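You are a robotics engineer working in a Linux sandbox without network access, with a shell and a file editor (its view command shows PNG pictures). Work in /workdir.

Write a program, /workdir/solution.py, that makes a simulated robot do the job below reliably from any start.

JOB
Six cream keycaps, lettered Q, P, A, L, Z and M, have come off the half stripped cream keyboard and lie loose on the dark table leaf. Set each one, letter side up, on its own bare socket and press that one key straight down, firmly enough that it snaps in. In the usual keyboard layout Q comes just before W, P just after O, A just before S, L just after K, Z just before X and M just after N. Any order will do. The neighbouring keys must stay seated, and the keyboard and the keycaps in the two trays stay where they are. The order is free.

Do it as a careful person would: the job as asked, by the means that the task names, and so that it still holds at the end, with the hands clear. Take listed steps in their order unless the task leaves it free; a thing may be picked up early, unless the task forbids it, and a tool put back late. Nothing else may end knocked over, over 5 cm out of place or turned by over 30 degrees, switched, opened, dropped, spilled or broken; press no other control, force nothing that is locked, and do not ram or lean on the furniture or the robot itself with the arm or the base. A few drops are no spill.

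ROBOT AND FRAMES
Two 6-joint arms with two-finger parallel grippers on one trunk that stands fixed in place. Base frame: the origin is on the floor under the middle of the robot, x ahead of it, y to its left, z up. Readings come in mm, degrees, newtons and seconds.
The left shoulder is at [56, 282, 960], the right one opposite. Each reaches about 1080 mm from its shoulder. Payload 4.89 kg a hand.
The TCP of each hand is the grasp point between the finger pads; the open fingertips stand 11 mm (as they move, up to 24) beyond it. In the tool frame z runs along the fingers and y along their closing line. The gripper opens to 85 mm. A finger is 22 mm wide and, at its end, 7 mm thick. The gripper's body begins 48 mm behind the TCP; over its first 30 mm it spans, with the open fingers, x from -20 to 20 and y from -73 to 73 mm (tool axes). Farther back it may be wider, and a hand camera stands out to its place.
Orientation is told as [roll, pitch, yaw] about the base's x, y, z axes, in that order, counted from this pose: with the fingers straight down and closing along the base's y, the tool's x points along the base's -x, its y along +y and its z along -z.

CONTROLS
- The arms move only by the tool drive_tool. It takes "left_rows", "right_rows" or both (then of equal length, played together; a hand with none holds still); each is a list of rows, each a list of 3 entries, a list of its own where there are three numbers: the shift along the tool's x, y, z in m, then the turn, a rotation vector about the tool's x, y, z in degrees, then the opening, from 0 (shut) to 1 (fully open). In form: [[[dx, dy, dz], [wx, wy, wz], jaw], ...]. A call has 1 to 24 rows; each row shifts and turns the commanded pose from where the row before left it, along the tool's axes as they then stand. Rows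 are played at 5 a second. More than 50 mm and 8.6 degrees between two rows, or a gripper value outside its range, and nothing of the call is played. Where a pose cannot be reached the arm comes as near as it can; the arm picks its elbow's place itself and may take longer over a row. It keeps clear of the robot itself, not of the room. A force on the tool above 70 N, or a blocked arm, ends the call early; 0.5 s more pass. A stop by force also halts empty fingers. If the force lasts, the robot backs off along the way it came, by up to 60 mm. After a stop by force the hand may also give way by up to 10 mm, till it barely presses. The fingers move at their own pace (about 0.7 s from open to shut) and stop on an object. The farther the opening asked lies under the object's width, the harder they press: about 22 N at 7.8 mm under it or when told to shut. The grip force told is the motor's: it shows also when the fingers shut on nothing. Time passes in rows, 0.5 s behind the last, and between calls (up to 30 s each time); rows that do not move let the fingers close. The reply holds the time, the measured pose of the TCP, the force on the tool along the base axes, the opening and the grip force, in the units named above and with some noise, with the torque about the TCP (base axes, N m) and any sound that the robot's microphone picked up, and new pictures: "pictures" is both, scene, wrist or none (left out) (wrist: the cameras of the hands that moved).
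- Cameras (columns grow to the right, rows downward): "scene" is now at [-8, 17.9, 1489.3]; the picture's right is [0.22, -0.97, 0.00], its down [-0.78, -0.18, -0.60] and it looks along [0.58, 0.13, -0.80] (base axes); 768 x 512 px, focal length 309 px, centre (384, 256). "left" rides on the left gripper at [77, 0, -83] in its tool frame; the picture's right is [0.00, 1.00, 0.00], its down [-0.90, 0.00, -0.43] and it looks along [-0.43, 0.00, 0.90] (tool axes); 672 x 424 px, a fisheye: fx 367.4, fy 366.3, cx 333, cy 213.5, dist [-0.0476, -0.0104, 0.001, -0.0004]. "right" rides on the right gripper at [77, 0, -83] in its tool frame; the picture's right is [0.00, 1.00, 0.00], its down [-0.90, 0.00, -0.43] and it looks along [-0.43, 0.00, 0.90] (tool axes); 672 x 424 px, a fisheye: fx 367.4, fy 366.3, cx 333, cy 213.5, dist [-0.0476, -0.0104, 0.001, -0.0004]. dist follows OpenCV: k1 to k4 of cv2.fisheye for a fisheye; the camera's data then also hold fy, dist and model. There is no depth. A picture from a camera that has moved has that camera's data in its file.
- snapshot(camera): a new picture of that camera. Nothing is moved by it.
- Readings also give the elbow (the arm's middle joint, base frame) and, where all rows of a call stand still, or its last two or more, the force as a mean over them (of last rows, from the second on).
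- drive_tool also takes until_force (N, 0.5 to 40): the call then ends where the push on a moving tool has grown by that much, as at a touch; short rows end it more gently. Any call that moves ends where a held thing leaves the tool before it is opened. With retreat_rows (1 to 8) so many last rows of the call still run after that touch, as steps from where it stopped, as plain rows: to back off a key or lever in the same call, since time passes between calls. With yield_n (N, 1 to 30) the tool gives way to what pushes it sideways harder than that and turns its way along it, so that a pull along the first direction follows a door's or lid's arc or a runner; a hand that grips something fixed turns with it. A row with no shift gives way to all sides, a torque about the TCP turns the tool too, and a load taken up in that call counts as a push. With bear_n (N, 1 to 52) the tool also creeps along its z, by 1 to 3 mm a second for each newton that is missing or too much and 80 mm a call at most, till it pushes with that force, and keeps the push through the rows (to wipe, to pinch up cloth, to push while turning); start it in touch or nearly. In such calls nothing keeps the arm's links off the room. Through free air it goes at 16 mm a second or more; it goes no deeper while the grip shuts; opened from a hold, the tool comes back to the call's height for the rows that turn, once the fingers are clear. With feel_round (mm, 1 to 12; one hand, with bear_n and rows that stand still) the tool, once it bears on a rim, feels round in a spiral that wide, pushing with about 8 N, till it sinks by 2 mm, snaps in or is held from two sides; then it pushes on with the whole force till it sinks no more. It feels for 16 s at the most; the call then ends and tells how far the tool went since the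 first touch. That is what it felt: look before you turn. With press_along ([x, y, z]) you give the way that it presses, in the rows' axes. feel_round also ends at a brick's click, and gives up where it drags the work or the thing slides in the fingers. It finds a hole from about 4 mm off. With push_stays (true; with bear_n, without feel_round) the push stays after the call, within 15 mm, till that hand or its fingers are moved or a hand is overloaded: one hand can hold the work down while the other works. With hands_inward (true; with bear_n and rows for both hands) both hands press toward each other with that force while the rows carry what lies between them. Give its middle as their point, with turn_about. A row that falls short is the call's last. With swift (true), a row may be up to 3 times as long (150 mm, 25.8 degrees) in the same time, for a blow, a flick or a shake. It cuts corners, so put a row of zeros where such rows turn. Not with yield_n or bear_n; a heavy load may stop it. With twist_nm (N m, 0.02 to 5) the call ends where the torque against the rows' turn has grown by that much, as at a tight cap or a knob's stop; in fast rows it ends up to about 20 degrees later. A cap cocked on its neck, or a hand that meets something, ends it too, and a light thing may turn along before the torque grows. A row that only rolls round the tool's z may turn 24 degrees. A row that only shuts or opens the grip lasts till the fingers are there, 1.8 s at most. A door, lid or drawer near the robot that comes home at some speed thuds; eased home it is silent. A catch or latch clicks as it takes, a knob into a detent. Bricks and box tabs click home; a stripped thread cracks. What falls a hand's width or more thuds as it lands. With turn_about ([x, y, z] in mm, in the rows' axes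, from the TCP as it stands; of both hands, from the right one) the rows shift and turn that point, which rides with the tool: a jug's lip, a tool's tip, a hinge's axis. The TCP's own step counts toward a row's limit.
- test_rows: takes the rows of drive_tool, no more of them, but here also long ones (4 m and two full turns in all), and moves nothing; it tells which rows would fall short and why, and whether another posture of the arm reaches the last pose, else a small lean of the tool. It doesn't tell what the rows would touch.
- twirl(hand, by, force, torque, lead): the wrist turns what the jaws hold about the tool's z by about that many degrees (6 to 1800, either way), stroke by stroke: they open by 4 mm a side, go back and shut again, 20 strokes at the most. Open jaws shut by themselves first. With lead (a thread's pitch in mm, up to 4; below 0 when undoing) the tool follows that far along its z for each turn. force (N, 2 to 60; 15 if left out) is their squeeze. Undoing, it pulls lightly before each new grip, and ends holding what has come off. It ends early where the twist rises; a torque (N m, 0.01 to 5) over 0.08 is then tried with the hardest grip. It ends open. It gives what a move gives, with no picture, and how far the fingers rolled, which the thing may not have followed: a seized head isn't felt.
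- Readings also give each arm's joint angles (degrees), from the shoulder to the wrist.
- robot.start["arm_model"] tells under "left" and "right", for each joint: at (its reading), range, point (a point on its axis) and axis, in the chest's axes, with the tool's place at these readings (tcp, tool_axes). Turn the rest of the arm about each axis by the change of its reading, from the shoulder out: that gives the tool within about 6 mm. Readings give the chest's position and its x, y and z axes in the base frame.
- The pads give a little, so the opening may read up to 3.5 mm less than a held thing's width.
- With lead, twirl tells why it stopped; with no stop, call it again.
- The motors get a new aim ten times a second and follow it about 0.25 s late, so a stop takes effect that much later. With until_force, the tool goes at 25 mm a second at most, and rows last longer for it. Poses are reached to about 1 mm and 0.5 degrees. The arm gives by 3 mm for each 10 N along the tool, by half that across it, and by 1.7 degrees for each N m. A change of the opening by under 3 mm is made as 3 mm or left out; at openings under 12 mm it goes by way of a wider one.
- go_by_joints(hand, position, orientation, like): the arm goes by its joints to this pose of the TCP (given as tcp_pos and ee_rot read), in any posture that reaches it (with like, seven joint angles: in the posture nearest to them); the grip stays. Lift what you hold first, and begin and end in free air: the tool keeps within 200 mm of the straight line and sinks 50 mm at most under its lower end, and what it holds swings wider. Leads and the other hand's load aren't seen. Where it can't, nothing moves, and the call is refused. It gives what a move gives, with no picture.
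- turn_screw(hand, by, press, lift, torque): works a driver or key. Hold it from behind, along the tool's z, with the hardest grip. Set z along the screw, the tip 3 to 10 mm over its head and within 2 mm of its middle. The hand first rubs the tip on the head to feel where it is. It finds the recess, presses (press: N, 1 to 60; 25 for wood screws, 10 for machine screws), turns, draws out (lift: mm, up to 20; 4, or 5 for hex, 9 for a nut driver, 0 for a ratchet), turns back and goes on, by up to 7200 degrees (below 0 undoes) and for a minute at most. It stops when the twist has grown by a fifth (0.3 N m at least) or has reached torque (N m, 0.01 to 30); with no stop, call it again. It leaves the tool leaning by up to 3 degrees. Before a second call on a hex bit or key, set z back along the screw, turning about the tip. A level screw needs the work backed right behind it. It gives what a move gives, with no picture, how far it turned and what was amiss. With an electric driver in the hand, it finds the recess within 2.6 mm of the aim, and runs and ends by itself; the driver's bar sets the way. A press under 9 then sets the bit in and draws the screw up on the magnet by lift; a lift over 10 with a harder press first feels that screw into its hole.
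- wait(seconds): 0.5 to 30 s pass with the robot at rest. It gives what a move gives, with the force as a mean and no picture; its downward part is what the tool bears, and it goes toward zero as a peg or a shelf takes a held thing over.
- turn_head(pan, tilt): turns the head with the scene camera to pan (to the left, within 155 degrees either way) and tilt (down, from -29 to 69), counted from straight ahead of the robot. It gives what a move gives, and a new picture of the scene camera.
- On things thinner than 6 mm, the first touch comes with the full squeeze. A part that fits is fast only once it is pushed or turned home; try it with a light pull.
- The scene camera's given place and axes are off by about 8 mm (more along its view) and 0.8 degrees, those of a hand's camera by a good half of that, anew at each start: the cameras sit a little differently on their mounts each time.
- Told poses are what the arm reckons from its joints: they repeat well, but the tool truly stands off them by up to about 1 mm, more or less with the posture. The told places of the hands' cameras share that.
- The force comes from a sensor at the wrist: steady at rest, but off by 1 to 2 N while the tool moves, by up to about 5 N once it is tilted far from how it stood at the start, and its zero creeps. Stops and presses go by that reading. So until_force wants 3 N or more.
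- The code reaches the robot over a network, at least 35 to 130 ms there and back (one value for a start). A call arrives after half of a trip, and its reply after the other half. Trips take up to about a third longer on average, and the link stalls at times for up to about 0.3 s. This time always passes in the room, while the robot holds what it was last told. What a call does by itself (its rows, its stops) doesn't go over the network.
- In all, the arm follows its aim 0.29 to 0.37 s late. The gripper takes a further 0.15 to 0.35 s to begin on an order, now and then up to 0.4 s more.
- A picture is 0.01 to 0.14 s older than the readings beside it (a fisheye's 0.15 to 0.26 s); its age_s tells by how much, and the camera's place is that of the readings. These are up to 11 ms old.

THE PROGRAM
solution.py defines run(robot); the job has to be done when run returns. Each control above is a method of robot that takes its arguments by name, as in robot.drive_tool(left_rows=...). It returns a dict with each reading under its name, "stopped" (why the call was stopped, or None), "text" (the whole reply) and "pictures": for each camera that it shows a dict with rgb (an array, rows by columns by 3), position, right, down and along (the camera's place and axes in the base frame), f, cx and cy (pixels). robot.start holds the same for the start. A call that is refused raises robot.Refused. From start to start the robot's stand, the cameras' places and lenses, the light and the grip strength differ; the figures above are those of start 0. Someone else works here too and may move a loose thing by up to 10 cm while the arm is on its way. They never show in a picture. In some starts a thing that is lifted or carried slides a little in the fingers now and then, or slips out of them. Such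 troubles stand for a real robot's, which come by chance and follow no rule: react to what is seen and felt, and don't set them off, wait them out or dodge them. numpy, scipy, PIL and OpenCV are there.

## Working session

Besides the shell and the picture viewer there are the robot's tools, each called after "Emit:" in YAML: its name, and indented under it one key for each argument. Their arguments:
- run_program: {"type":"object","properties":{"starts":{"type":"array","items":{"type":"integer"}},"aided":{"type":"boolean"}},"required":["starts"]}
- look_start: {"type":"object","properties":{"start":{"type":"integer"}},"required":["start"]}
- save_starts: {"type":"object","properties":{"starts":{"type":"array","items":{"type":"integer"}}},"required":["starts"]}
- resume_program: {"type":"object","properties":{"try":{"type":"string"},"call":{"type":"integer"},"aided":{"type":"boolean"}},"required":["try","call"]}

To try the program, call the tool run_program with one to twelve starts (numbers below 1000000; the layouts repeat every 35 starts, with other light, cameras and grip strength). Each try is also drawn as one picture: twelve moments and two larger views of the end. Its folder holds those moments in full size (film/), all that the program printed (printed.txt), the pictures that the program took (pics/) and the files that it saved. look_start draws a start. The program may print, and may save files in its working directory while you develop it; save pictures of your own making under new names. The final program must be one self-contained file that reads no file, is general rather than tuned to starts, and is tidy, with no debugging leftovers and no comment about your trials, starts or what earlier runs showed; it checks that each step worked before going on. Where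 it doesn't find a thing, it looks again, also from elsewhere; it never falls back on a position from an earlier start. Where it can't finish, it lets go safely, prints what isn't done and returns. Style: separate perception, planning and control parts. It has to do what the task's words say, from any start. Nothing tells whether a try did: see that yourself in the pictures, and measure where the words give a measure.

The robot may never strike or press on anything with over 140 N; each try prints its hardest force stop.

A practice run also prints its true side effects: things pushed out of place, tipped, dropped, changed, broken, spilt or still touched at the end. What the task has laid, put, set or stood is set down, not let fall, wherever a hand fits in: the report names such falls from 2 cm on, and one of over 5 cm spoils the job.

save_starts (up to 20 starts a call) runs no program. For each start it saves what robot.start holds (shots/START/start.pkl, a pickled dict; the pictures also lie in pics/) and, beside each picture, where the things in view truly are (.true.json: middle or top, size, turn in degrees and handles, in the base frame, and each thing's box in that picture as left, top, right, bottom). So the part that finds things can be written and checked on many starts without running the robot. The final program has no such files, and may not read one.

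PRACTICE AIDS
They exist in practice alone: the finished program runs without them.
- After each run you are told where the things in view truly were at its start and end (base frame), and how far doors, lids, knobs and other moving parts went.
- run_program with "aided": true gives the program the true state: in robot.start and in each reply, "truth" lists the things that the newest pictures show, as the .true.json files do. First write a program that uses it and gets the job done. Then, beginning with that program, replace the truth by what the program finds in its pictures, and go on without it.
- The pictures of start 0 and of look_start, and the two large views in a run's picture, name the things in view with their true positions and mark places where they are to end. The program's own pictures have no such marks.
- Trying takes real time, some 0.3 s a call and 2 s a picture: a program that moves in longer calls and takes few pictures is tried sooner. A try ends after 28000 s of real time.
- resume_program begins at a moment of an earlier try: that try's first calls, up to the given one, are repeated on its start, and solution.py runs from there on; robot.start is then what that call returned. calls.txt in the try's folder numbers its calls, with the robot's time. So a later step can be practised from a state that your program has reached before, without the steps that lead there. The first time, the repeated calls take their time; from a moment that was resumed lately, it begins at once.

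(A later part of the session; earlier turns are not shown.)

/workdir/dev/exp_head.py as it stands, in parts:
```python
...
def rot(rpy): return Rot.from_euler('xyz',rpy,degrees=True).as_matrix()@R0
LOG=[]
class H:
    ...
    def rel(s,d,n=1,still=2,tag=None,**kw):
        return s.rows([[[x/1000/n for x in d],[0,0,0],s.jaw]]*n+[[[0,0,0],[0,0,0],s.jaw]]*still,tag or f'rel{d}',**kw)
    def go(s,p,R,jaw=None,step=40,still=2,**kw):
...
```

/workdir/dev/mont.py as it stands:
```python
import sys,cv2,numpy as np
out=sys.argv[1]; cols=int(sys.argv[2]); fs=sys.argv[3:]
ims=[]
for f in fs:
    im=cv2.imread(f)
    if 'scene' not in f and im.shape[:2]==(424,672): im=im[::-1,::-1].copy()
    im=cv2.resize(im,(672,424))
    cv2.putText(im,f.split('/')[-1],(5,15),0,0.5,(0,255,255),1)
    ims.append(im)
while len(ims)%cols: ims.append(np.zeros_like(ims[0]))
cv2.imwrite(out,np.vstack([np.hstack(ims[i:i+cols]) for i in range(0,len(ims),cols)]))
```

Emit:
run_program:
  starts: [0]
  aided: true

```text
start 0: the program ran to its end; ended at 105 s after 57 calls; force stops 0; side effects: none; picture: runs/005_start0/film.png
truly, at the start (base frame, mm): half stripped keyboard middle [843.0, 50.0, 790.0], turned -90.0 degrees; keycap middle [730.0, -180.0, 785.0], turned -90.0 degrees; keycap middle [730.0, 280.0, 785.0], turned -90.0 degrees; keycap middle [790.0, 350.0, 785.0], turned -90.0 degrees; keycap middle [790.0, -280.0, 785.0], turned -90.0 degrees; keycap middle [809.0, 118.0, 805.0], turned -90.0 degrees; keycap middle [809.0, 99.0, 805.0], turned -90.0 degrees; keycap middle [827.0, 127.0, 807.0], turned -90.0 degrees; keycap middle [850.0, 280.0, 785.0], turned -90.0 degrees; keycap middle [850.0, -180.0, 785.0], turned -90.0 degrees; keycap middle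 [827.0, 108.0, 807.0], turned -90.0 degrees; keycap middle [846.0, 132.0, 808.0], turned -90.0 degrees; keycap middle [827.0, 89.0, 807.0], turned -90.0 degrees; keycap middle [846.0, 113.0, 808.0], turned -90.0 degrees; keycap middle [827.0, 13.0, 807.0], turned -90.0 degrees; keycap middle [809.0, 42.0, 805.0], turned -90.0 degrees
truly, at the end (base frame, mm): half stripped keyboard middle [843.0, 50.0, 790.0], turned -90.0 degrees; keycap middle [790.0, 350.0, 785.0], turned -90.0 degrees; keycap middle [730.0, 280.0, 785.0], turned -90.0 degrees; keycap middle [790.0, -280.0, 785.0], turned -90.0 degrees; keycap middle [730.0, -180.0, 785.0], turned -90.0 degrees; keycap middle [850.0, 280.0, 785.0], turned -90.0 degrees; keycap middle [850.0, -180.0, 785.0], turned -90.0 degrees; keycap middle [827.0, 127.0, 807.0], turned -90.0 degrees; keycap middle [809.0, 118.0, 805.0], turned -90.0 degrees; keycap middle [846.0, 132.0, 808.0], turned -90.0 degrees; keycap middle [827.0, 108.0, 807.0], turned -90.0 degrees; keycap middle [809.0, 99.0, 805.0], turned -90.0 degrees; keycap middle [846.0, 113.0, 808.0], turned -90.0 degrees; keycap middle [827.0, 89.0, 807.0], turned -90.0 degrees; keycap middle [809.0, 80.0, 805.0], turned -90.0 degrees; keycap middle [846.0, 94.0, 808.0], turned -90.0 degrees
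.9, 380.4, 811.9] [0.3, 0.3, 0.4] F [-0.05, -0.03, 0.14] M [0.02, -0.04, 0.0] op 0.0 17.0 None 82.4 []
go[720. 380. 815.] -> [720.9, 379.7, 814.7] [-0.1, -0.2, -0.1] F [-0.16, -0.4, 0.03] M [0.05, 0.0, -0.01] op 14.8 0.1 None 84.2 []
rel[0, 0, 20] -> [720.7, 379.6, 804.5] [-0.1, -0.2, -0.1] F [0.6, -0.4, 0.6] M [0.07, 0.05, 0.01] op 14.8 0.1 stopped in row 14 (left hand): the force on the tool changed by as much as was asked; the commanded pose now lies on the row's line, as far along as the tool got 87.7 ["stopped in row 14 (left hand): the force on the tool changed by as much as was asked; the commanded pose now lies on the row's line, as far along as the tool got"]
wait -> [720.7, 379.6, 804.5] [-0.1, -0.2, -0.1] F [-0.02, -0.17, 0.7] M [0.03, 0.01, 0.02] op 14.8 0.1 None 88.8 []
rel[0, 0, 0] -> [720.7, 379.6, 804.5] [-0.1, -0.2, -0.1] F [-0.04, -0.16, 0.62] M [0.02, -0.02, 0.01] op 14.8 0.0 None 90.0 []
rel[0, 0, 1] -> [720.8, 379.6, 804.4] [-0.1, -0.2, -0.1] F [-0.23, -0.22, 2.89] M [0.05, 0.06, 0.02] op 14.8 0.1 None 91.2 []
rel[0, 0, 1] -> [720.8, 379.6, 804.4] [-0.1, -0.2, -0.1] F [-0.75, -0.19, 5.16] M [0.03, 0.09, 0.02] op 14.8 0.1 None 92.5 []
rel[0, 0, -10] -> [720.9, 379.6, 812.8] [-0.1, -0.3, -0.1] F [-0.14, -0.22, -0.44] M [0.01, -0.01, -0.01] op 14.8 0.1 None 93.7 []
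go[720. 380. 815.] -> [719.8, 380.4, 814.6] [-0.2, 0.2, -0.1] F [-0.45, 0.15, -0.79] M [0.0, -0.04, -0.01] op 25.9 0.0 None 95.5 []
rel[0, 0, 20] -> [719.7, 380.3, 803.8] [-0.2, 0.2, -0.1] F [0.0, 0.1, 0.7] M [0.01, -0.01, 0.01] op 25.9 0.1 stopped in row 14 (left hand): the force on the tool changed by as much as was asked; the commanded pose now lies on the row's line, as far along as the tool got 98.9 ["stopped in row 14 (left hand): the force on the tool changed by as much as was asked; the commanded pose now lies on the row's line, as far along as the tool got"]
wait -> [719.7, 380.3, 803.8] [-0.2, 0.2, -0.1] F [-0.3, 0.07, 0.54] M [-0.04, -0.02, 0.02] op 25.9 0.1 None 99.9 []
rel[0, 0, 0] -> [719.7, 380.3, 803.8] [-0.2, 0.2, -0.1] F [-0.32, 0.06, 0.51] M [0.01, -0.04, 0.02] op 25.9 0.1 None 101.2 []
rel[0, 0, 1] -> [719.7, 380.3, 803.7] [-0.2, 0.2, -0.1] F [-0.61, -0.12, 2.6] M [0.0, -0.01, 0.03] op 25.9 0.3 None 102.4 []
rel[0, 0, 1] -> [719.6, 380.2, 803.7] [-0.1, 0.1, -0.1] F [-1.21, -0.1, 5.06] M [0.05, -0.03, 0.02] op 25.9 0.3 None 103.7 []
rel[0, 0, -10] -> [719.7, 380.3, 812.1] [-0.2, 0.2, -0.1] F [-0.11, -0.3, -0.02] M [0.08, -0.03, 0.0] op 25.9 0.1 None 105.0 []
```

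```bash
cd /workdir; cut -c1-170 runs/005_start0/printed.txt | head -45
```

```text
go[850.  50. 900.] -> [849.6, 49.9, 900.8] [0.0, 0.0, 0.0] F [0.2, -0.18, 0.32] M [0.05, 0.03, -0.01] op 85.1 0.1 None 3.2 []
go[840.  50. 860.] -> [840.2, 50.2, 859.7] [-0.1, -20.2, 0.1] F [0.22, -0.07, 0.36] M [-0.04, -0.02, 0.01] op 85.1 0.0 None 4.9 []
go[830. 110. 870.] -> [829.5, 109.8, 870.6] [0.1, 0.1, 44.7] F [-0.37, 0.25, -0.26] M [0.0, 0.0, -0.01] op 85.1 0.0 None 7.3 []
go[830.  50. 870.] -> [829.9, 50.2, 869.9] [0.2, 0.2, -44.8] F [-0.22, -0.05, 0.32] M [0.03, -0.02, -0.01] op 85.1 0.1 None 10.8 []
go[820.  50. 870.] -> [820.0, 49.8, 870.3] [-20.1, -4.9, -0.2] F [0.12, -0.42, 0.2] M [0.01, -0.02, -0.02] op 85.1 0.1 None 13.2 []
go[820. 110. 870.] -> [820.6, 110.1, 870.1] [19.9, -5.2, 0.2] F [-0.45, 0.64, -0.26] M [-0.01, 0.0, 0.01] op 85.1 0.1 None 15.5 []
go[820. 110. 860.] -> [819.9, 110.3, 859.7] [0.2, -0.2, 79.9] F [-0.25, -0.34, 0.4] M [0.05, -0.05, 0.0] op 85.1 0.0 None 18.7 []
go[830. 100. 850.] -> [830.1, 99.9, 850.0] [-0.2, -5.2, 0.0] F [-0.53, -0.21, -0.21] M [-0.04, -0.11, 0.0] op 85.1 0.1 None 21.9 []
go[720. 380. 900.] -> [719.2, 380.2, 900.4] [-0.2, -0.1, -0.1] F [-0.6, 0.18, -0.13] M [0.07, -0.05, 0.0] op 85.1 0.0 None 24.6 []
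go[850.  50. 900.] -> [839.0, 43.2, 903.2] [0.0, -0.1, 0.0] F [-0.7, -0.1, -0.3] M [0.04, -0.08, 0.0] op 85.1 0.0 None 27.5 ['right hand out of reach, approached as far a
go[840.  50. 860.] -> [839.9, 49.7, 860.0] [0.2, -20.0, 0.0] F [0.2, -0.06, 0.98] M [-0.06, 0.03, -0.01] op 85.1 0.1 None 29.2 []
go[830. -10. 870.] -> [830.3, -9.9, 869.9] [0.1, 0.0, -45.2] F [-0.83, 0.76, 0.8] M [-0.07, -0.12, -0.01] op 85.1 0.0 None 31.6 []
go[830.  50. 870.] -> [829.7, 50.2, 869.9] [0.1, 0.0, 44.9] F [0.06, 0.2, 0.67] M [-0.03, 0.01, 0.02] op 85.1 0.1 None 35.1 []
go[820.  50. 870.] -> [820.3, 49.4, 870.2] [19.7, -4.9, 0.3] F [0.29, 0.47, 0.38] M [-0.02, 0.06, -0.03] op 85.1 0.1 None 37.5 []
go[820. -10. 870.] -> [819.9, -9.1, 869.8] [-20.0, -5.1, 0.2] F [-0.28, -0.58, 0.43] M [0.0, -0.02, 0.01] op 85.1 0.1 None 39.6 []
go[820. -10. 860.] -> [819.9, -11.3, 860.1] [-0.1, 0.0, -80.1] F [-0.51, 0.75, 0.27] M [-0.07, -0.07, 0.01] op 85.1 0.0 None 42.8 []
go[830.   0. 850.] -> [830.1, 0.8, 849.6] [0.1, -4.9, -0.3] F [-0.35, -0.06, 0.2] M [0.0, -0.06, 0.0] op 85.1 0.1 None 46.1 []
go[ 720. -280.  900.] -> [720.1, -280.6, 899.7] [0.0, -0.1, 0.1] F [-0.32, 0.01, 0.26] M [-0.07, -0.01, 0.0] op 85.1 0.1 None 48.7 []
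wait -> [719.3, 379.9, 900.4] [-0.2, -0.1, -0.1] F [0.29, 0.25, 0.18] M [-0.07, 0.04, -0.01] op 85.1 0.0 None 49.8 []
wait -> [719.3, 379.9, 900.4] [-0.2, -0.1, -0.1] F [0.27, 0.26, 0.19] M [-0.05, 0.05, 0.0] op 85.1 0.1 None 51.3 []
rel[0.3, 0, 0] -> [719.3, 379.9, 900.4] [-0.2, -0.1, -0.1] F [0.28, 0.26, 0.19] M [-0.06, 0.09, -0.01] op 85.1 0.0 None 52.5 []
rel[0.3, 0, 0] -> [718.4, 379.5, 900.3] [-0.2, -0.1, -0.1] F [0.15, 0.16, 0.09] M [0.0, 0.01, -0.01] op 85.1 0.0 None 53.8 []
rel[0.3, 0, 0] -> [718.4, 379.5, 900.2] [-0.2, -0.1, -0.1] F [0.09, 0.11, 0.05] M [0.0, 0.0, 0.0] op 85.1 0.1 None 55.0 []
rel[-0.3, 0, 0] -> [718.4, 379.5, 900.2] [-0.2, -0.1, -0.1] F [0.06, 0.08, 0.06] M [-0.01, 0.02, -0.01] op 85.1 0.0 None 56.2 []
rel[-0.3, 0, 0] -> [719.4, 379.7, 900.5] [-0.2, -0.1, -0.1] F [-0.08, -0.1, -0.02] M [0.05, -0.02, 0.0] op 85.1 0.0 None 57.5 []
rel[-0.3, 0, 0] -> [719.4, 379.7, 900.5] [-0.2, -0.1, -0.1] F [-0.15, -0.19, 0.03] M [0.02, -0.06, 0.0] op 85.1 0.0 None 58.7 []
rel[0, 0.3, 0] -> [719.4, 379.7, 900.5] [-0.2, -0.1, -0.1] F [-0.11, -0.17, 0.01] M [0.03, -0.06, -0.01] op 85.1 0.1 None 60.0 []
rel[0, 0.3, 0] -> [719.2, 380.7, 900.4] [-0.2, -0.1, -0.1] F [-0.35, -0.79, 0.29] M [0.1, -0.04, 0.0] op 85.1 0.2 None 61.2 []
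rel[0, 0.3, 0] -> [719.2, 380.6, 900.3] [-0.2, -0.1, -0.1] F [-0.32, -0.78, 0.24] M [0.11, -0.06, -0.01] op 85.1 0.1 None 62.5 []
rel[0, -0.3, 0] -> [719.2, 380.6, 900.3] [-0.2, -0.1, -0.1] F [-0.35, -0.84, 0.23] M [0.08, -0.04, 0.0] op 85.1 0.0 None 63.7 []
rel[0, -0.3, 0] -> [719.2, 380.6, 900.3] [-0.2, -0.1, -0.1] F [-0.34, -0.81, 0.27] M [0.13, -0.06, 0.0] op 85.1 0.1 None 64.9 []
rel[0, -0.3, 0] -> [719.4, 379.7, 900.4] [-0.2, -0.1, -0.1] F [-0.26, -1.01, 0.11] M [0.13, 0.0, 0.0] op 85.1 0.0 None 66.2 []
rel[0, 0, 0] -> [719.4, 379.7, 900.5] [-0.2, -0.1, -0.1] F [-0.26, -1.0, 0.11] M [0.12, -0.06, 0.0] op 85.1 0.0 None 67.4 []
rel[0, 0, 0] -> [719.4, 379.7, 900.5] [-0.2, -0.1, -0.1] F [-0.28, -1.01, 0.08] M [0.17, 0.0, 0.01] op 85.1 0.0 None 68.6 []
rel[0, 0, 1] -> [719.4, 379.8, 899.2] [-0.2, -0.1, -0.1] F [-0.72, -0.72, -0.03] M [0.12, -0.13, 0.01] op 85.1 0.1 None 69.9 []
rel[0, 0, -1] -> [719.6, 379.8, 900.4] [-0.2, -0.1, -0.1] F [-1.11, -0.82, 0.0] M [0.16, -0.14, 0.01] op 85.1 0.2 None 71.1 []
go[720. 380. 815.] -> [719.4, 380.1, 814.4] [0.3, 0.3, 0.3] F [0.28, -0.16, 0.11] M [0.02, 0.01, 0.01] op 0.0 16.3 None 73.3 []
rel[0, 0, 20] -> [719.4, 380.3, 804.1] [0.3, 0.3, 0.4] F [-0.8, 0.0, 0.6] M [0.0, -0.11, 0.01] op 0.0 16.3 stopped in row 13 (left hand): the force on the tool changed by
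wait -> [719.4, 380.3, 804.1] [0.3, 0.3, 0.4] F [-0.4, -0.21, 0.45] M [0.05, -0.07, 0.01] op 0.0 16.7 None 77.5 []
rel[0, 0, 0] -> [719.4, 380.3, 804.1] [0.3, 0.3, 0.4] F [-0.38, -0.17, 0.44] M [0.03, -0.03, 0.02] op 0.0 16.5 None 78.7 []
rel[0, 0, 1] -> [719.4, 380.3, 804.0] [0.3, 0.3, 0.4] F [-0.92, -0.1, 2.46] M [0.04, -0.05, 0.01] op 0.0 15.9 None 79.9 []
rel[0, 0, 1] -> [719.4, 380.3, 804.0] [0.3, 0.2, 0.4] F [-1.55, -0.11, 4.92] M [0.06, -0.07, 0.01] op 0.0 16.7 None 81.2 []
rel[0, 0, -10] -> [718.9, 380.4, 811.9] [0.3, 0.3, 0.4] F [-0.05, -0.03, 0.14] M [0.02, -0.04, 0.0] op 0.0 17.0 None 82.4 []
go[720. 380. 815.] -> [720.9, 379.7, 814.7] [-0.1, -0.2, -0.1] F [-0.16, -0.4, 0.03] M [0.05, 0.0, -0.01] op 14.8 0.1 None 84.2 []
rel[0, 0, 20] -> [720.7, 379.6, 804.5] [-0.1, -0.2, -0.1] F [0.6, -0.4, 0.6] M [0.07, 0.05, 0.01] op 14.8 0.1 stopped in row 14 (left hand): the force on the tool changed
```

```bash
cd /workdir; cat dev/exp_head.py - > solution.py <<'E'
def run(robot):
    L=H(robot,'left')
    V=rot([0,0,0]);K=rot([0,-5,0]);n=-K[:,2]
    L.go([730,280,850],V,jaw=0.35,pictures='wrist')
    L.go([730,280,825],V)
    L.go([730,280,810.4],V,pictures='wrist')
    L.jaw=0.0;L.rel([0,0,0],n=3,pictures='wrist')
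    L.go([730,280,830],V,pictures='wrist')
    L.go([730,280,860],V,pictures='wrist')
    top=np.array([846.2,151.1,808.4])+5*n
    L.go(top+n*(20.4+35),K,pictures='wrist')
    L.go(top+n*(20.4+12),K,pictures='wrist')
    L.go(top+n*(20.4+12),K)
    for i in range(20):
        r=L.rel([0,0,1],pictures='wrist' if i%4==3 else 'none')
        print([t for t in r.get('truth',[]) if abs(t['centre'][1]-151)<8])
        if r['left_mean force'][2]>20: break
    L.rel([0,0,0],pictures='wrist')
    pickle.dump(LOG,open('log.pkl','wb'))
E
```

```text
(no output)
```

Emit:
run_program:
  starts: [0]
  aided: true

```text
start 0: the program ran to its end; ended at 40 s after 30 calls; force stops 0; side effects: key q is still touched; key w is still touched; picture: runs/006_start0/film.png
truly, at the start (base frame, mm): half stripped keyboard middle [843.0, 50.0, 790.0], turned -90.0 degrees; keycap middle [730.0, -180.0, 785.0], turned -90.0 degrees; keycap middle [730.0, 280.0, 785.0], turned -90.0 degrees; keycap middle [790.0, 350.0, 785.0], turned -90.0 degrees; keycap middle [790.0, -280.0, 785.0], turned -90.0 degrees; keycap middle [809.0, 118.0, 805.0], turned -90.0 degrees; keycap middle [809.0, 99.0, 805.0], turned -90.0 degrees; keycap middle [827.0, 127.0, 807.0], turned -90.0 degrees; keycap middle [850.0, 280.0, 785.0], turned -90.0 degrees; keycap middle [850.0, -180.0, 785.0], turned -90.0 degrees; keycap middle [827.0, 108.0, 807.0], turned -90.0 degrees; keycap middle [846.0, 132.0, 808.0], turned -90.0 degrees; keycap middle [827.0, 89.0, 807.0], turned -90.0 degrees; keycap middle [846.0, 113.0, 808.0], turned -90.0 degrees; keycap middle [827.0, 13.0, 807.0], turned -90.0 degrees; keycap middle [809.0, 42.0, 805.0], turned -90.0 degrees
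truly, at the end (base frame, mm): half stripped keyboard middle [844.0, 50.0, 790.0], turned -90.0 degrees; keycap middle [848.0, 151.0, 808.0], turned -90.0 degrees; keycap middle [847.0, 131.0, 808.0], turned -90.0 degrees; keycap middle [829.0, 127.0, 807.0], turned -90.0 degrees; keycap middle [848.0, 113.0, 808.0], turned -90.0 degrees; keycap middle [829.0, 108.0, 807.0], turned -90.0 degrees; keycap middle [810.0, 119.0, 805.0], turned -90.0 degrees; keycap middle [847.0, 94.0, 808.0], turned -90.0 degrees; keycap middle [810.0, 100.0, 805.0], turned -90.0 degrees; keycap middle [828.0, 89.0, 807.0], turned -90.0 degrees; keycap middle [847.0, 75.0, 808.0], turned -90.0 degrees; keycap middle [810.0, 81.0, 805.0], turned -90.0 degrees; keycap middle [828.0, 70.0, 807.0], turned -90.0 degrees; keycap middle [847.0, 56.0, 808.0], turned -90.0 degrees; keycap middle [809.0, 62.0, 805.0], turned -90.0 degrees; keycap middle [828.0, 51.0, 807.0], turned -90.0 degrees
151.5, 834.9] [-0.1, -4.8, 0.1] F [-0.23, 0.09, 3.08] M [0.03, -0.03, 0.03] op 14.1 21.9 None 29.1 []
[{'name': 'keycap', 'centre': [847.0, 152.0, 810.0], 'size': [18.0, 18.0, 10.0], 'yaw': -90.0, 'tilt': 5, 'foot_top_z': [804.0, 816.0]}]
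rel[0, 0, 1] -> [844.2, 151.5, 834.4] [-0.1, -4.8, 0.1] F [-0.35, 0.06, 3.65] M [0.03, -0.03, 0.03] op 14.1 22.0 None 30.4 []
[{'name': 'keycap', 'centre': [847.0, 152.0, 809.0], 'size': [18.0, 18.0, 10.0], 'yaw': -90.0, 'tilt': 5, 'foot_top_z': [804.0, 815.0]}]
rel[0, 0, 1] -> [844.3, 151.5, 834.4] [-0.1, -4.8, 0.1] F [-0.58, -0.12, 4.68] M [-0.02, -0.02, 0.02] op 14.1 21.8 None 31.6 []
[{'name': 'keycap', 'centre': [847.0, 152.0, 809.0], 'size': [18.0, 18.0, 10.0], 'yaw': -90.0, 'tilt': 5, 'foot_top_z': [804.0, 815.0]}]
rel[0, 0, 1] -> [844.3, 151.5, 834.4] [-0.1, -4.9, 0.1] F [-1.09, 0.09, 6.34] M [0.04, -0.01, 0.02] op 14.1 21.7 None 32.8 []
[{'name': 'keycap', 'centre': [847.0, 152.0, 809.0], 'size': [18.0, 18.0, 10.0], 'yaw': -90.0, 'tilt': 5, 'foot_top_z': [804.0, 815.0]}]
rel[0, 0, 1] -> [844.3, 151.5, 834.3] [-0.1, -4.9, 0.1] F [-1.54, 0.18, 8.08] M [0.05, -0.01, 0.02] op 14.1 21.7 None 34.1 []
[{'name': 'keycap', 'centre': [847.0, 152.0, 809.0], 'size': [18.0, 18.0, 10.0], 'yaw': -90.0, 'tilt': 5, 'foot_top_z': [804.0, 815.0]}]
rel[0, 0, 1] -> [844.3, 151.5, 834.3] [-0.1, -4.9, 0.0] F [-2.22, 0.35, 9.91] M [-0.02, -0.03, 0.01] op 14.1 22.0 None 35.3 []
[{'name': 'keycap', 'centre': [847.0, 152.0, 809.0], 'size': [18.0, 18.0, 10.0], 'yaw': -90.0, 'tilt': 5, 'foot_top_z': [804.0, 815.0]}]
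rel[0, 0, 1] -> [844.3, 151.5, 834.2] [-0.1, -5.0, 0.0] F [-2.77, 0.52, 11.62] M [0.03, 0.04, 0.0] op 14.1 22.1 None 36.5 []
[{'name': 'keycap', 'centre': [847.0, 152.0, 809.0], 'size': [18.0, 18.0, 10.0], 'yaw': -90.0, 'tilt': 5, 'foot_top_z': [804.0, 815.0]}]
rel[0, 0, 1] -> [844.2, 151.2, 833.2] [-0.4, -4.9, 0.1] F [-2.96, 0.39, 12.53] M [-0.13, 0.04, 0.03] op 14.1 21.2 None 37.8 ['heard: snap']
[{'name': 'keycap', 'centre': [847.0, 151.0, 808.0], 'size': [18.0, 18.0, 10.0], 'yaw': -90.0, 'tilt': 5, 'foot_top_z': [803.0, 814.0]}]
rel[0, 0, 1] -> [844.7, 151.0, 833.2] [-0.3, -4.8, 0.1] F [-4.51, 0.75, 13.24] M [-0.11, 0.11, 0.02] op 14.1 21.5 None 39.0 []
[{'name': 'keycap', 'centre': [848.0, 151.0, 808.0], 'size': [18.0, 18.0, 10.0], 'yaw': -90.0, 'tilt': 5, 'foot_top_z': [803.0, 814.0]}]
rel[0, 0, 0] -> [844.6, 150.7, 833.1] [-0.1, -4.9, 0.0] F [-4.43, -0.18, 13.02] M [0.02, 0.08, -0.01] op 14.1 21.3 None 40.3 ['heard: pop']
```

```bash
cd /workdir; grep -v "^\[" runs/006_start0/printed.txt | cut -c1-190 | head -24; grep "^\[" runs/006_start0/printed.txt | cut -c20-60 | uniq -c; P=runs/006_start0/pics; ls $P/*png;  python3 dev/mont.py dev/m.png 2 $(ls $P/*left.png | sed -n '3,4p;6,8p;10p;12,14p')
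```

```text
go[730. 280. 850.] -> [730.1, 280.0, 850.4] [0.0, 0.0, -0.1] F [0.6, 0.33, 0.01] M [-0.04, -0.04, 0.0] op 29.6 0.1 None 2.5 []
go[730. 280. 825.] -> [730.3, 280.0, 825.2] [0.0, 0.0, -0.1] F [-0.13, -0.44, 0.29] M [0.08, -0.05, 0.0] op 29.6 0.1 None 3.7 []
go[730.  280.  810.4] -> [729.4, 279.9, 809.8] [0.0, 0.0, 0.0] F [0.26, -0.54, 0.01] M [0.08, 0.01, 0.01] op 29.6 0.0 None 4.9 []
rel[0, 0, 0] -> [729.3, 279.9, 809.9] [0.0, 0.0, 0.0] F [0.11, -0.62, 0.16] M [0.07, 0.01, 0.0] op 14.1 22.1 None 7.2 []
go[730. 280. 830.] -> [730.2, 280.0, 830.7] [0.0, 0.0, -0.1] F [-0.86, -0.42, 0.41] M [0.13, -0.13, -0.02] op 14.1 22.0 None 8.4 []
go[730. 280. 860.] -> [729.9, 280.1, 859.1] [0.0, 0.1, 0.4] F [-0.56, 0.15, 0.19] M [0.01, -0.01, -0.02] op 14.1 21.9 None 9.7 []
go[840.94 151.1  868.57] -> [840.6, 150.6, 869.3] [-0.1, -5.0, 0.0] F [-0.1, -0.61, 0.08] M [0.03, -0.06, 0.0] op 14.1 21.9 None 11.7 []
go[842.94 151.1  845.66] -> [843.3, 151.1, 845.2] [0.1, -5.2, 0.0] F [-0.07, -0.05, 0.03] M [0.04, -0.08, 0.01] op 14.1 22.4 None 13.0 []
go[842.94 151.1  845.66] -> [843.4, 151.1, 845.3] [-0.1, -4.8, 0.0] F [-0.43, -0.06, 0.38] M [-0.01, -0.05, 0.01] op 14.1 21.3 None 14.2 []
rel[0, 0, 1] -> [843.4, 151.1, 845.3] [-0.1, -4.8, 0.0] F [-0.36, -0.01, 0.51] M [0.0, -0.06, 0.01] op 14.1 21.6 None 15.4 []
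rel[0, 0, 1] -> [843.3, 151.2, 843.3] [0.0, -4.8, 0.0] F [-0.24, 0.21, -0.29] M [-0.04, -0.03, 0.0] op 14.1 21.5 None 16.7 []
rel[0, 0, 1] -> [843.4, 151.1, 842.6] [0.0, -4.8, 0.0] F [-0.06, 0.08, -0.7] M [-0.04, -0.01, 0.0] op 14.1 22.0 None 17.9 []
rel[0, 0, 1] -> [843.4, 151.2, 841.2] [0.0, -4.8, 0.0] F [-0.18, 0.36, -0.45] M [-0.12, -0.03, 0.0] op 14.1 21.6 None 19.2 []
rel[0, 0, 1] -> [843.2, 151.0, 840.5] [0.0, -4.8, 0.0] F [-0.13, 0.17, -0.58] M [0.02, -0.01, 0.01] op 14.1 21.6 None 20.4 []
rel[0, 0, 1] -> [843.3, 151.3, 839.5] [0.0, -4.8, 0.0] F [-0.05, -0.06, -0.38] M [-0.01, 0.0, 0.01] op 14.1 21.9 None 21.7 []
rel[0, 0, 1] -> [843.3, 151.4, 838.5] [0.0, -4.8, 0.0] F [-0.36, -0.31, 0.23] M [0.06, -0.03, 0.0] op 14.1 22.3 None 22.9 []
rel[0, 0, 1] -> [844.2, 151.3, 837.6] [-0.1, -4.8, 0.0] F [-0.68, -0.35, 0.64] M [0.05, -0.09, 0.02] op 14.1 21.7 None 24.1 []
rel[0, 0, 1] -> [844.1, 151.3, 836.5] [0.0, -4.8, 0.0] F [-0.42, -0.38, 0.43] M [0.03, -0.03, 0.01] op 14.1 21.7 None 25.4 []
rel[0, 0, 1] -> [844.0, 151.2, 836.1] [-0.1, -4.8, 0.1] F [-0.33, -0.58, 1.49] M [0.0, 0.01, 0.02] op 14.1 21.9 None 26.6 []
rel[0, 0, 1] -> [844.1, 151.2, 836.0] [-0.1, -4.8, 0.1] F [-0.04, -0.48, 2.57] M [0.01, -0.03, 0.03] op 14.1 21.1 None 27.9 []
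rel[0, 0, 1] -> [844.2, 151.5, 834.9] [-0.1, -4.8, 0.1] F [-0.23, 0.09, 3.08] M [0.03, -0.03, 0.03] op 14.1 21.9 None 29.1 []
rel[0, 0, 1] -> [844.2, 151.5, 834.4] [-0.1, -4.8, 0.1] F [-0.35, 0.06, 3.65] M [0.03, -0.03, 0.03] op 14.1 22.0 None 30.4 []
rel[0, 0, 1] -> [844.3, 151.5, 834.4] [-0.1, -4.8, 0.1] F [-0.58, -0.12, 4.68] M [-0.02, -0.02, 0.02] op 14.1 21.8 None 31.6 []
rel[0, 0, 1] -> [844.3, 151.5, 834.4] [-0.1, -4.9, 0.1] F [-1.09, 0.09, 6.34] M [0.04, -0.01, 0.02] op 14.1 21.7 None 32.8 []
      1  'centre': [846.0, 151.0, 821.0], 'size':
      1  'centre': [846.0, 151.0, 819.0], 'size':
      1  'centre': [846.0, 151.0, 818.0], 'size':
      1  'centre': [846.0, 151.0, 817.0], 'size':
      1  'centre': [846.0, 151.0, 816.0], 'size':
      1  'centre': [846.0, 151.0, 815.0], 'size':
      1  'centre': [846.0, 151.0, 814.0], 'size':
      1  'centre': [847.0, 152.0, 813.0], 'size':
      1  'centre': [847.0, 152.0, 812.0], 'size':
      2  'centre': [847.0, 151.0, 811.0], 'size':
      1  'centre': [847.0, 152.0, 810.0], 'size':
      6  'centre': [847.0, 152.0, 809.0], 'size':
      1  'centre': [847.0, 151.0, 808.0], 'size':
      1  'centre': [848.0, 151.0, 808.0], 'size':
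runs/006_start0/pics/000_left.png
runs/006_start0/pics/000_right.png
runs/006_start0/pics/000_scene.png
runs/006_start0/pics/001_left.png
runs/006_start0/pics/003_left.png
runs/006_start0/pics/004_left.png
runs/006_start0/pics/006_left.png
runs/006_start0/pics/007_left.png
runs/006_start0/pics/008_left.png
runs/006_start0/pics/009_left.png
runs/006_start0/pics/015_left.png
runs/006_start0/pics/020_left.png
runs/006_start0/pics/025_left.png
runs/006_start0/pics/030_left.png
runs/006_start0/pics/035_left.png
runs/006_start0/pics/036_left.png
```

View /workdir/dev/m.png

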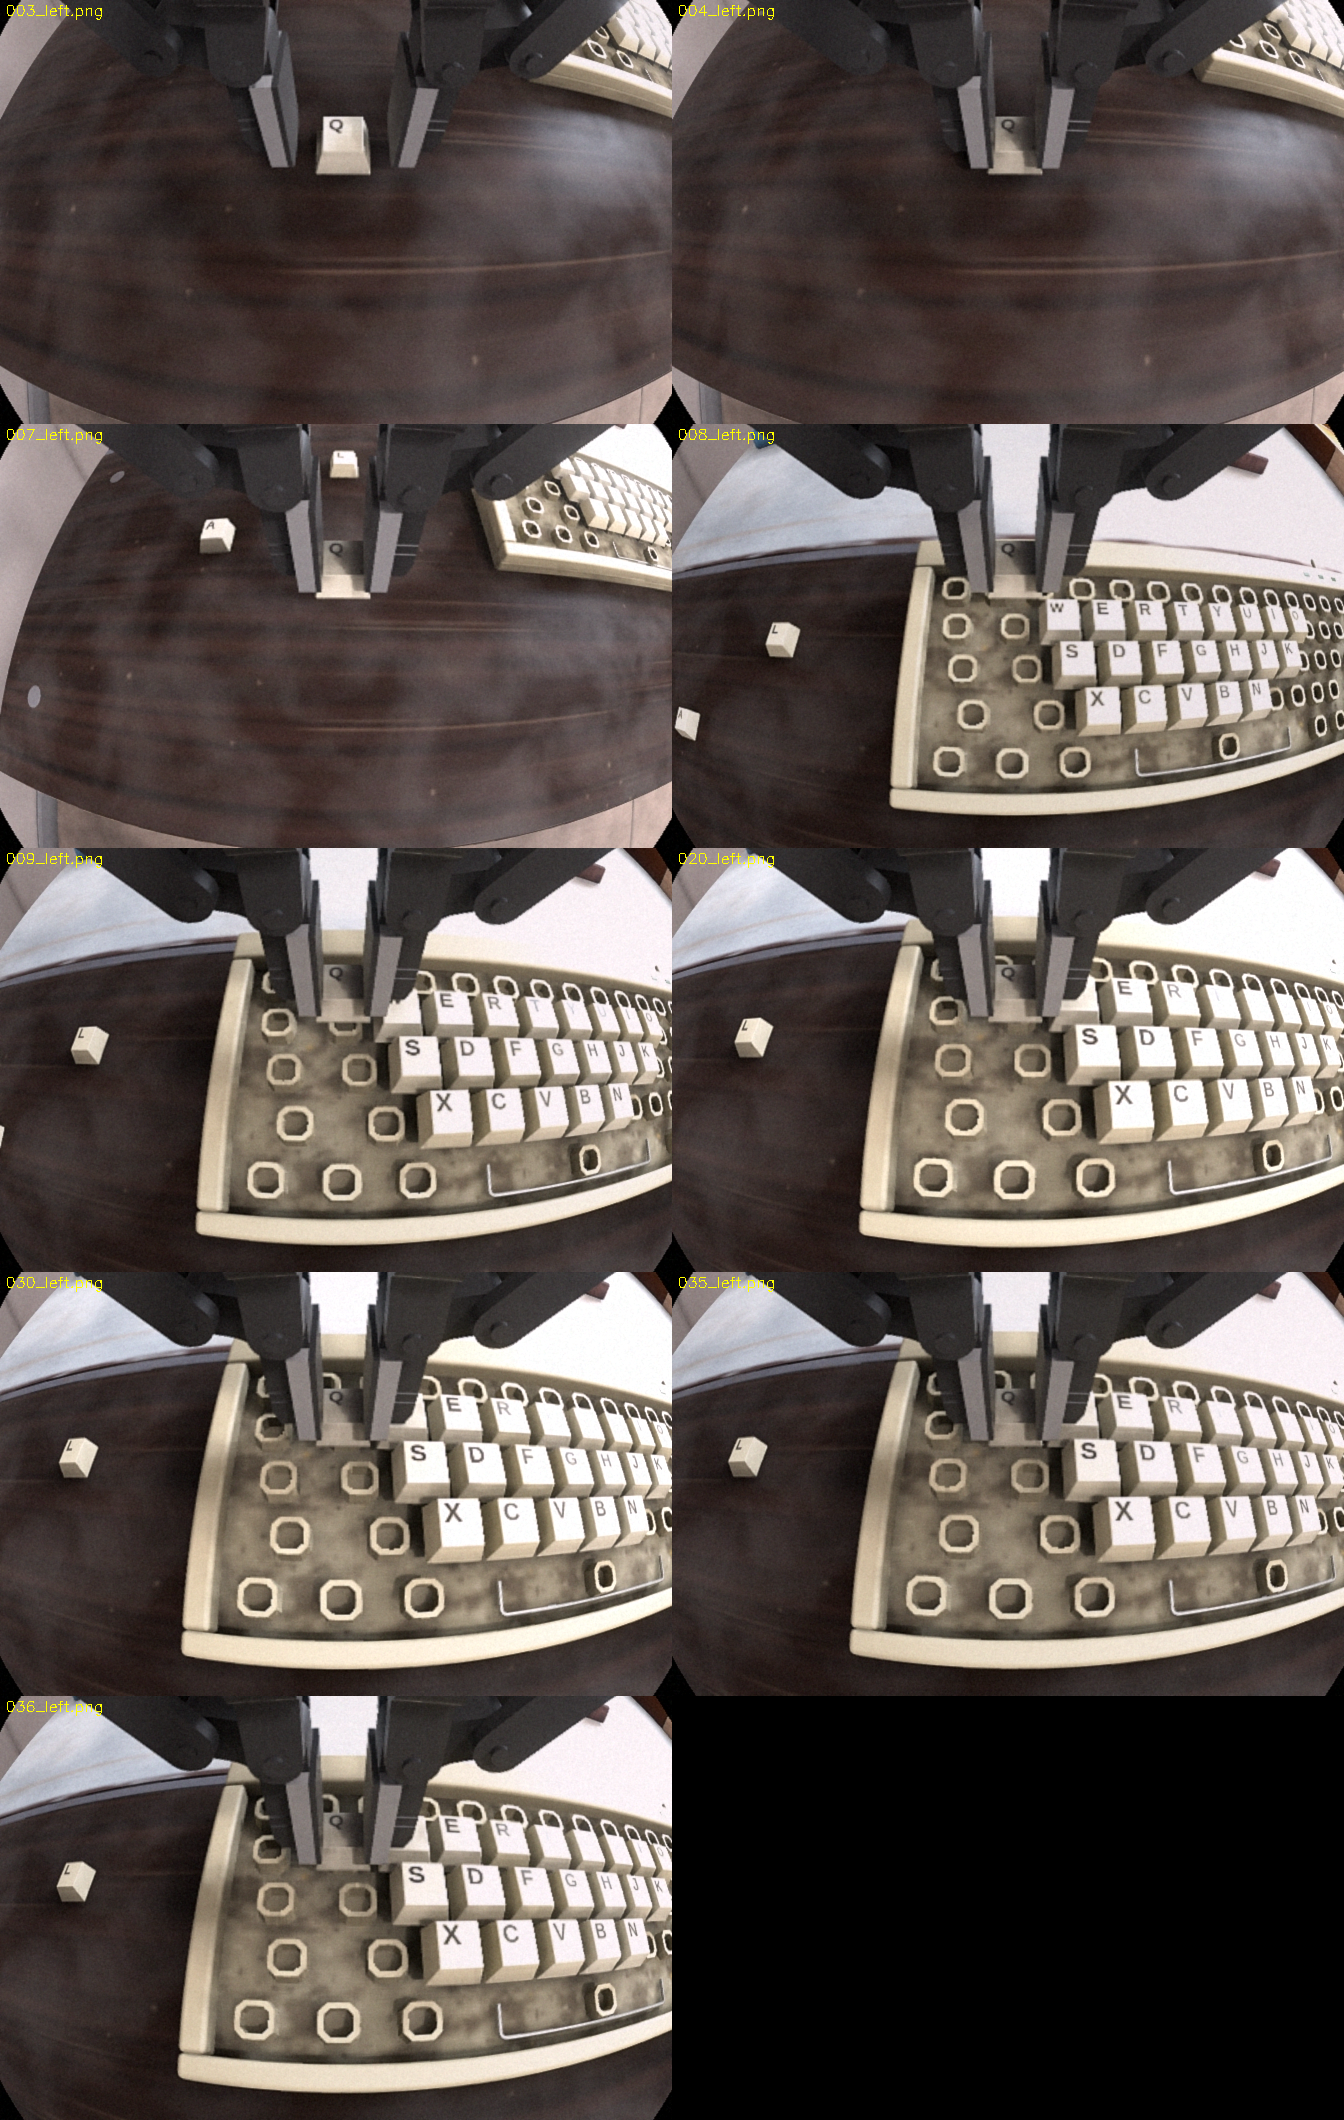

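```bash
cd /workdir; python3 -c "
import pickle,cv2,numpy as np
l=pickle.load(open('runs/006_start0/log.pkl','rb'))
for t,h,r in l[8:]:
    print(r['left_tcp_pos'],r['left_mean force'],[(x['centre'],x['tilt'],x['yaw']) for x in r['truth'] if x['centre'][1]>125 and 840<x['centre'][0]<849 and x['centre'][1]<160])
print(l[-1][2].keys())
P='runs/006_start0/pics/'
def c(f,x0,y0,w,h,s):
    im=cv2.imread(P+f)[::-1,::-1]
    return cv2.resize(im[y0:y0+h,x0:x0+w],None,fx=s,fy=s,interpolation=cv2.INTER_CUBIC)
ims=[c(f+'_left.png',280,70,170,130,4) for f in ['004','009','020','025','030','036']]
cv2.imwrite('dev/m.png',np.vstack([np.hstack(ims[i:i+2]) for i in (0,2,4)]))
"
```

```text
[843.4, 151.1, 845.3] [-0.43, -0.06, 0.38] [([846.0, 151.0, 821.0], 5, -90.0), ([846.0, 132.0, 808.0], 5, -90.0)]
[843.4, 151.1, 845.3] [-0.36, -0.01, 0.51] [([846.0, 151.0, 821.0], 5, -90.0), ([846.0, 132.0, 808.0], 5, -90.0)]
[843.3, 151.2, 843.3] [-0.24, 0.21, -0.29] [([846.0, 151.0, 819.0], 5, -90.0), ([846.0, 132.0, 808.0], 5, -90.0)]
[843.4, 151.1, 842.6] [-0.06, 0.08, -0.7] [([846.0, 151.0, 818.0], 5, -90.0), ([846.0, 132.0, 808.0], 5, -90.0)]
[843.4, 151.2, 841.2] [-0.18, 0.36, -0.45] [([846.0, 151.0, 817.0], 5, -90.0), ([846.0, 132.0, 808.0], 5, -90.0)]
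[843.2, 151.0, 840.5] [-0.13, 0.17, -0.58] [([846.0, 151.0, 816.0], 5, -90.0), ([846.0, 132.0, 808.0], 5, -90.0)]
[843.3, 151.3, 839.5] [-0.05, -0.06, -0.38] [([846.0, 151.0, 815.0], 5, -90.0), ([846.0, 132.0, 808.0], 5, -90.0)]
[843.3, 151.4, 838.5] [-0.36, -0.31, 0.23] [([846.0, 151.0, 814.0], 5, -90.0), ([846.0, 132.0, 808.0], 5, -90.0)]
[844.2, 151.3, 837.6] [-0.68, -0.35, 0.64] [([847.0, 152.0, 813.0], 5, -90.0), ([846.0, 132.0, 808.0], 5, -90.0)]
[844.1, 151.3, 836.5] [-0.42, -0.38, 0.43] [([847.0, 152.0, 812.0], 5, -90.0), ([847.0, 132.0, 808.0], 5, -90.0)]
[844.0, 151.2, 836.1] [-0.33, -0.58, 1.49] [([847.0, 151.0, 811.0], 5, -90.0), ([847.0, 132.0, 808.0], 5, -90.0)]
[844.1, 151.2, 836.0] [-0.04, -0.48, 2.57] [([847.0, 151.0, 811.0], 5, -90.0), ([847.0, 132.0, 808.0], 5, -90.0)]
[844.2, 151.5, 834.9] [-0.23, 0.09, 3.08] [([847.0, 152.0, 810.0], 5, -90.0), ([847.0, 132.0, 808.0], 5, -90.0)]
[844.2, 151.5, 834.4] [-0.35, 0.06, 3.65] [([847.0, 152.0, 809.0], 5, -90.0), ([847.0, 132.0, 808.0], 5, -90.0)]
[844.3, 151.5, 834.4] [-0.58, -0.12, 4.68] [([847.0, 152.0, 809.0], 5, -90.0), ([847.0, 132.0, 808.0], 5, -90.0)]
[844.3, 151.5, 834.4] [-1.09, 0.09, 6.34] [([847.0, 152.0, 809.0], 5, -90.0), ([847.0, 132.0, 808.0], 5, -90.0)]
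[844.3, 151.5, 834.3] [-1.54, 0.18, 8.08] [([847.0, 152.0, 809.0], 5, -90.0), ([847.0, 132.0, 808.0], 5, -90.0)]
[844.3, 151.5, 834.3] [-2.22, 0.35, 9.91] [([847.0, 152.0, 809.0], 5, -90.0), ([847.0, 132.0, 808.0], 5, -90.0)]
[844.3, 151.5, 834.2] [-2.77, 0.52, 11.62] [([847.0, 152.0, 809.0], 5, -90.0), ([847.0, 132.0, 808.0], 5, -90.0)]
[844.2, 151.2, 833.2] [-2.96, 0.39, 12.53] [([847.0, 151.0, 808.0], 5, -90.0), ([847.0, 132.0, 808.0], 5, -90.0)]
[844.7, 151.0, 833.2] [-4.51, 0.75, 13.24] [([848.0, 151.0, 808.0], 5, -90.0), ([847.0, 132.0, 808.0], 6, -90.0)]
[844.6, 150.7, 833.1] [-4.43, -0.18, 13.02] [([848.0, 151.0, 808.0], 5, -90.0), ([847.0, 131.0, 808.0], 5, -90.0)]
dict_keys(['stopped', 'text', 'time', 'left_tcp_pos', 'left_ee_rot', 'left_contact_force', 'left_mean force', 'left_moment', 'left_opening', 'left_finger_force', 'left_joint angles', 'left_elbow', 'right_tcp_pos', 'right_ee_rot', 'right_contact_force', 'right_mean force', 'right_moment', 'right_opening', 'right_finger_force', 'right_joint angles', 'right_elbow', "left joints allow a turn about the tool's z of", 'chest position', 'chest axes', 'head pan, tilt', 'heard', 'truth', 'pictures'])
```

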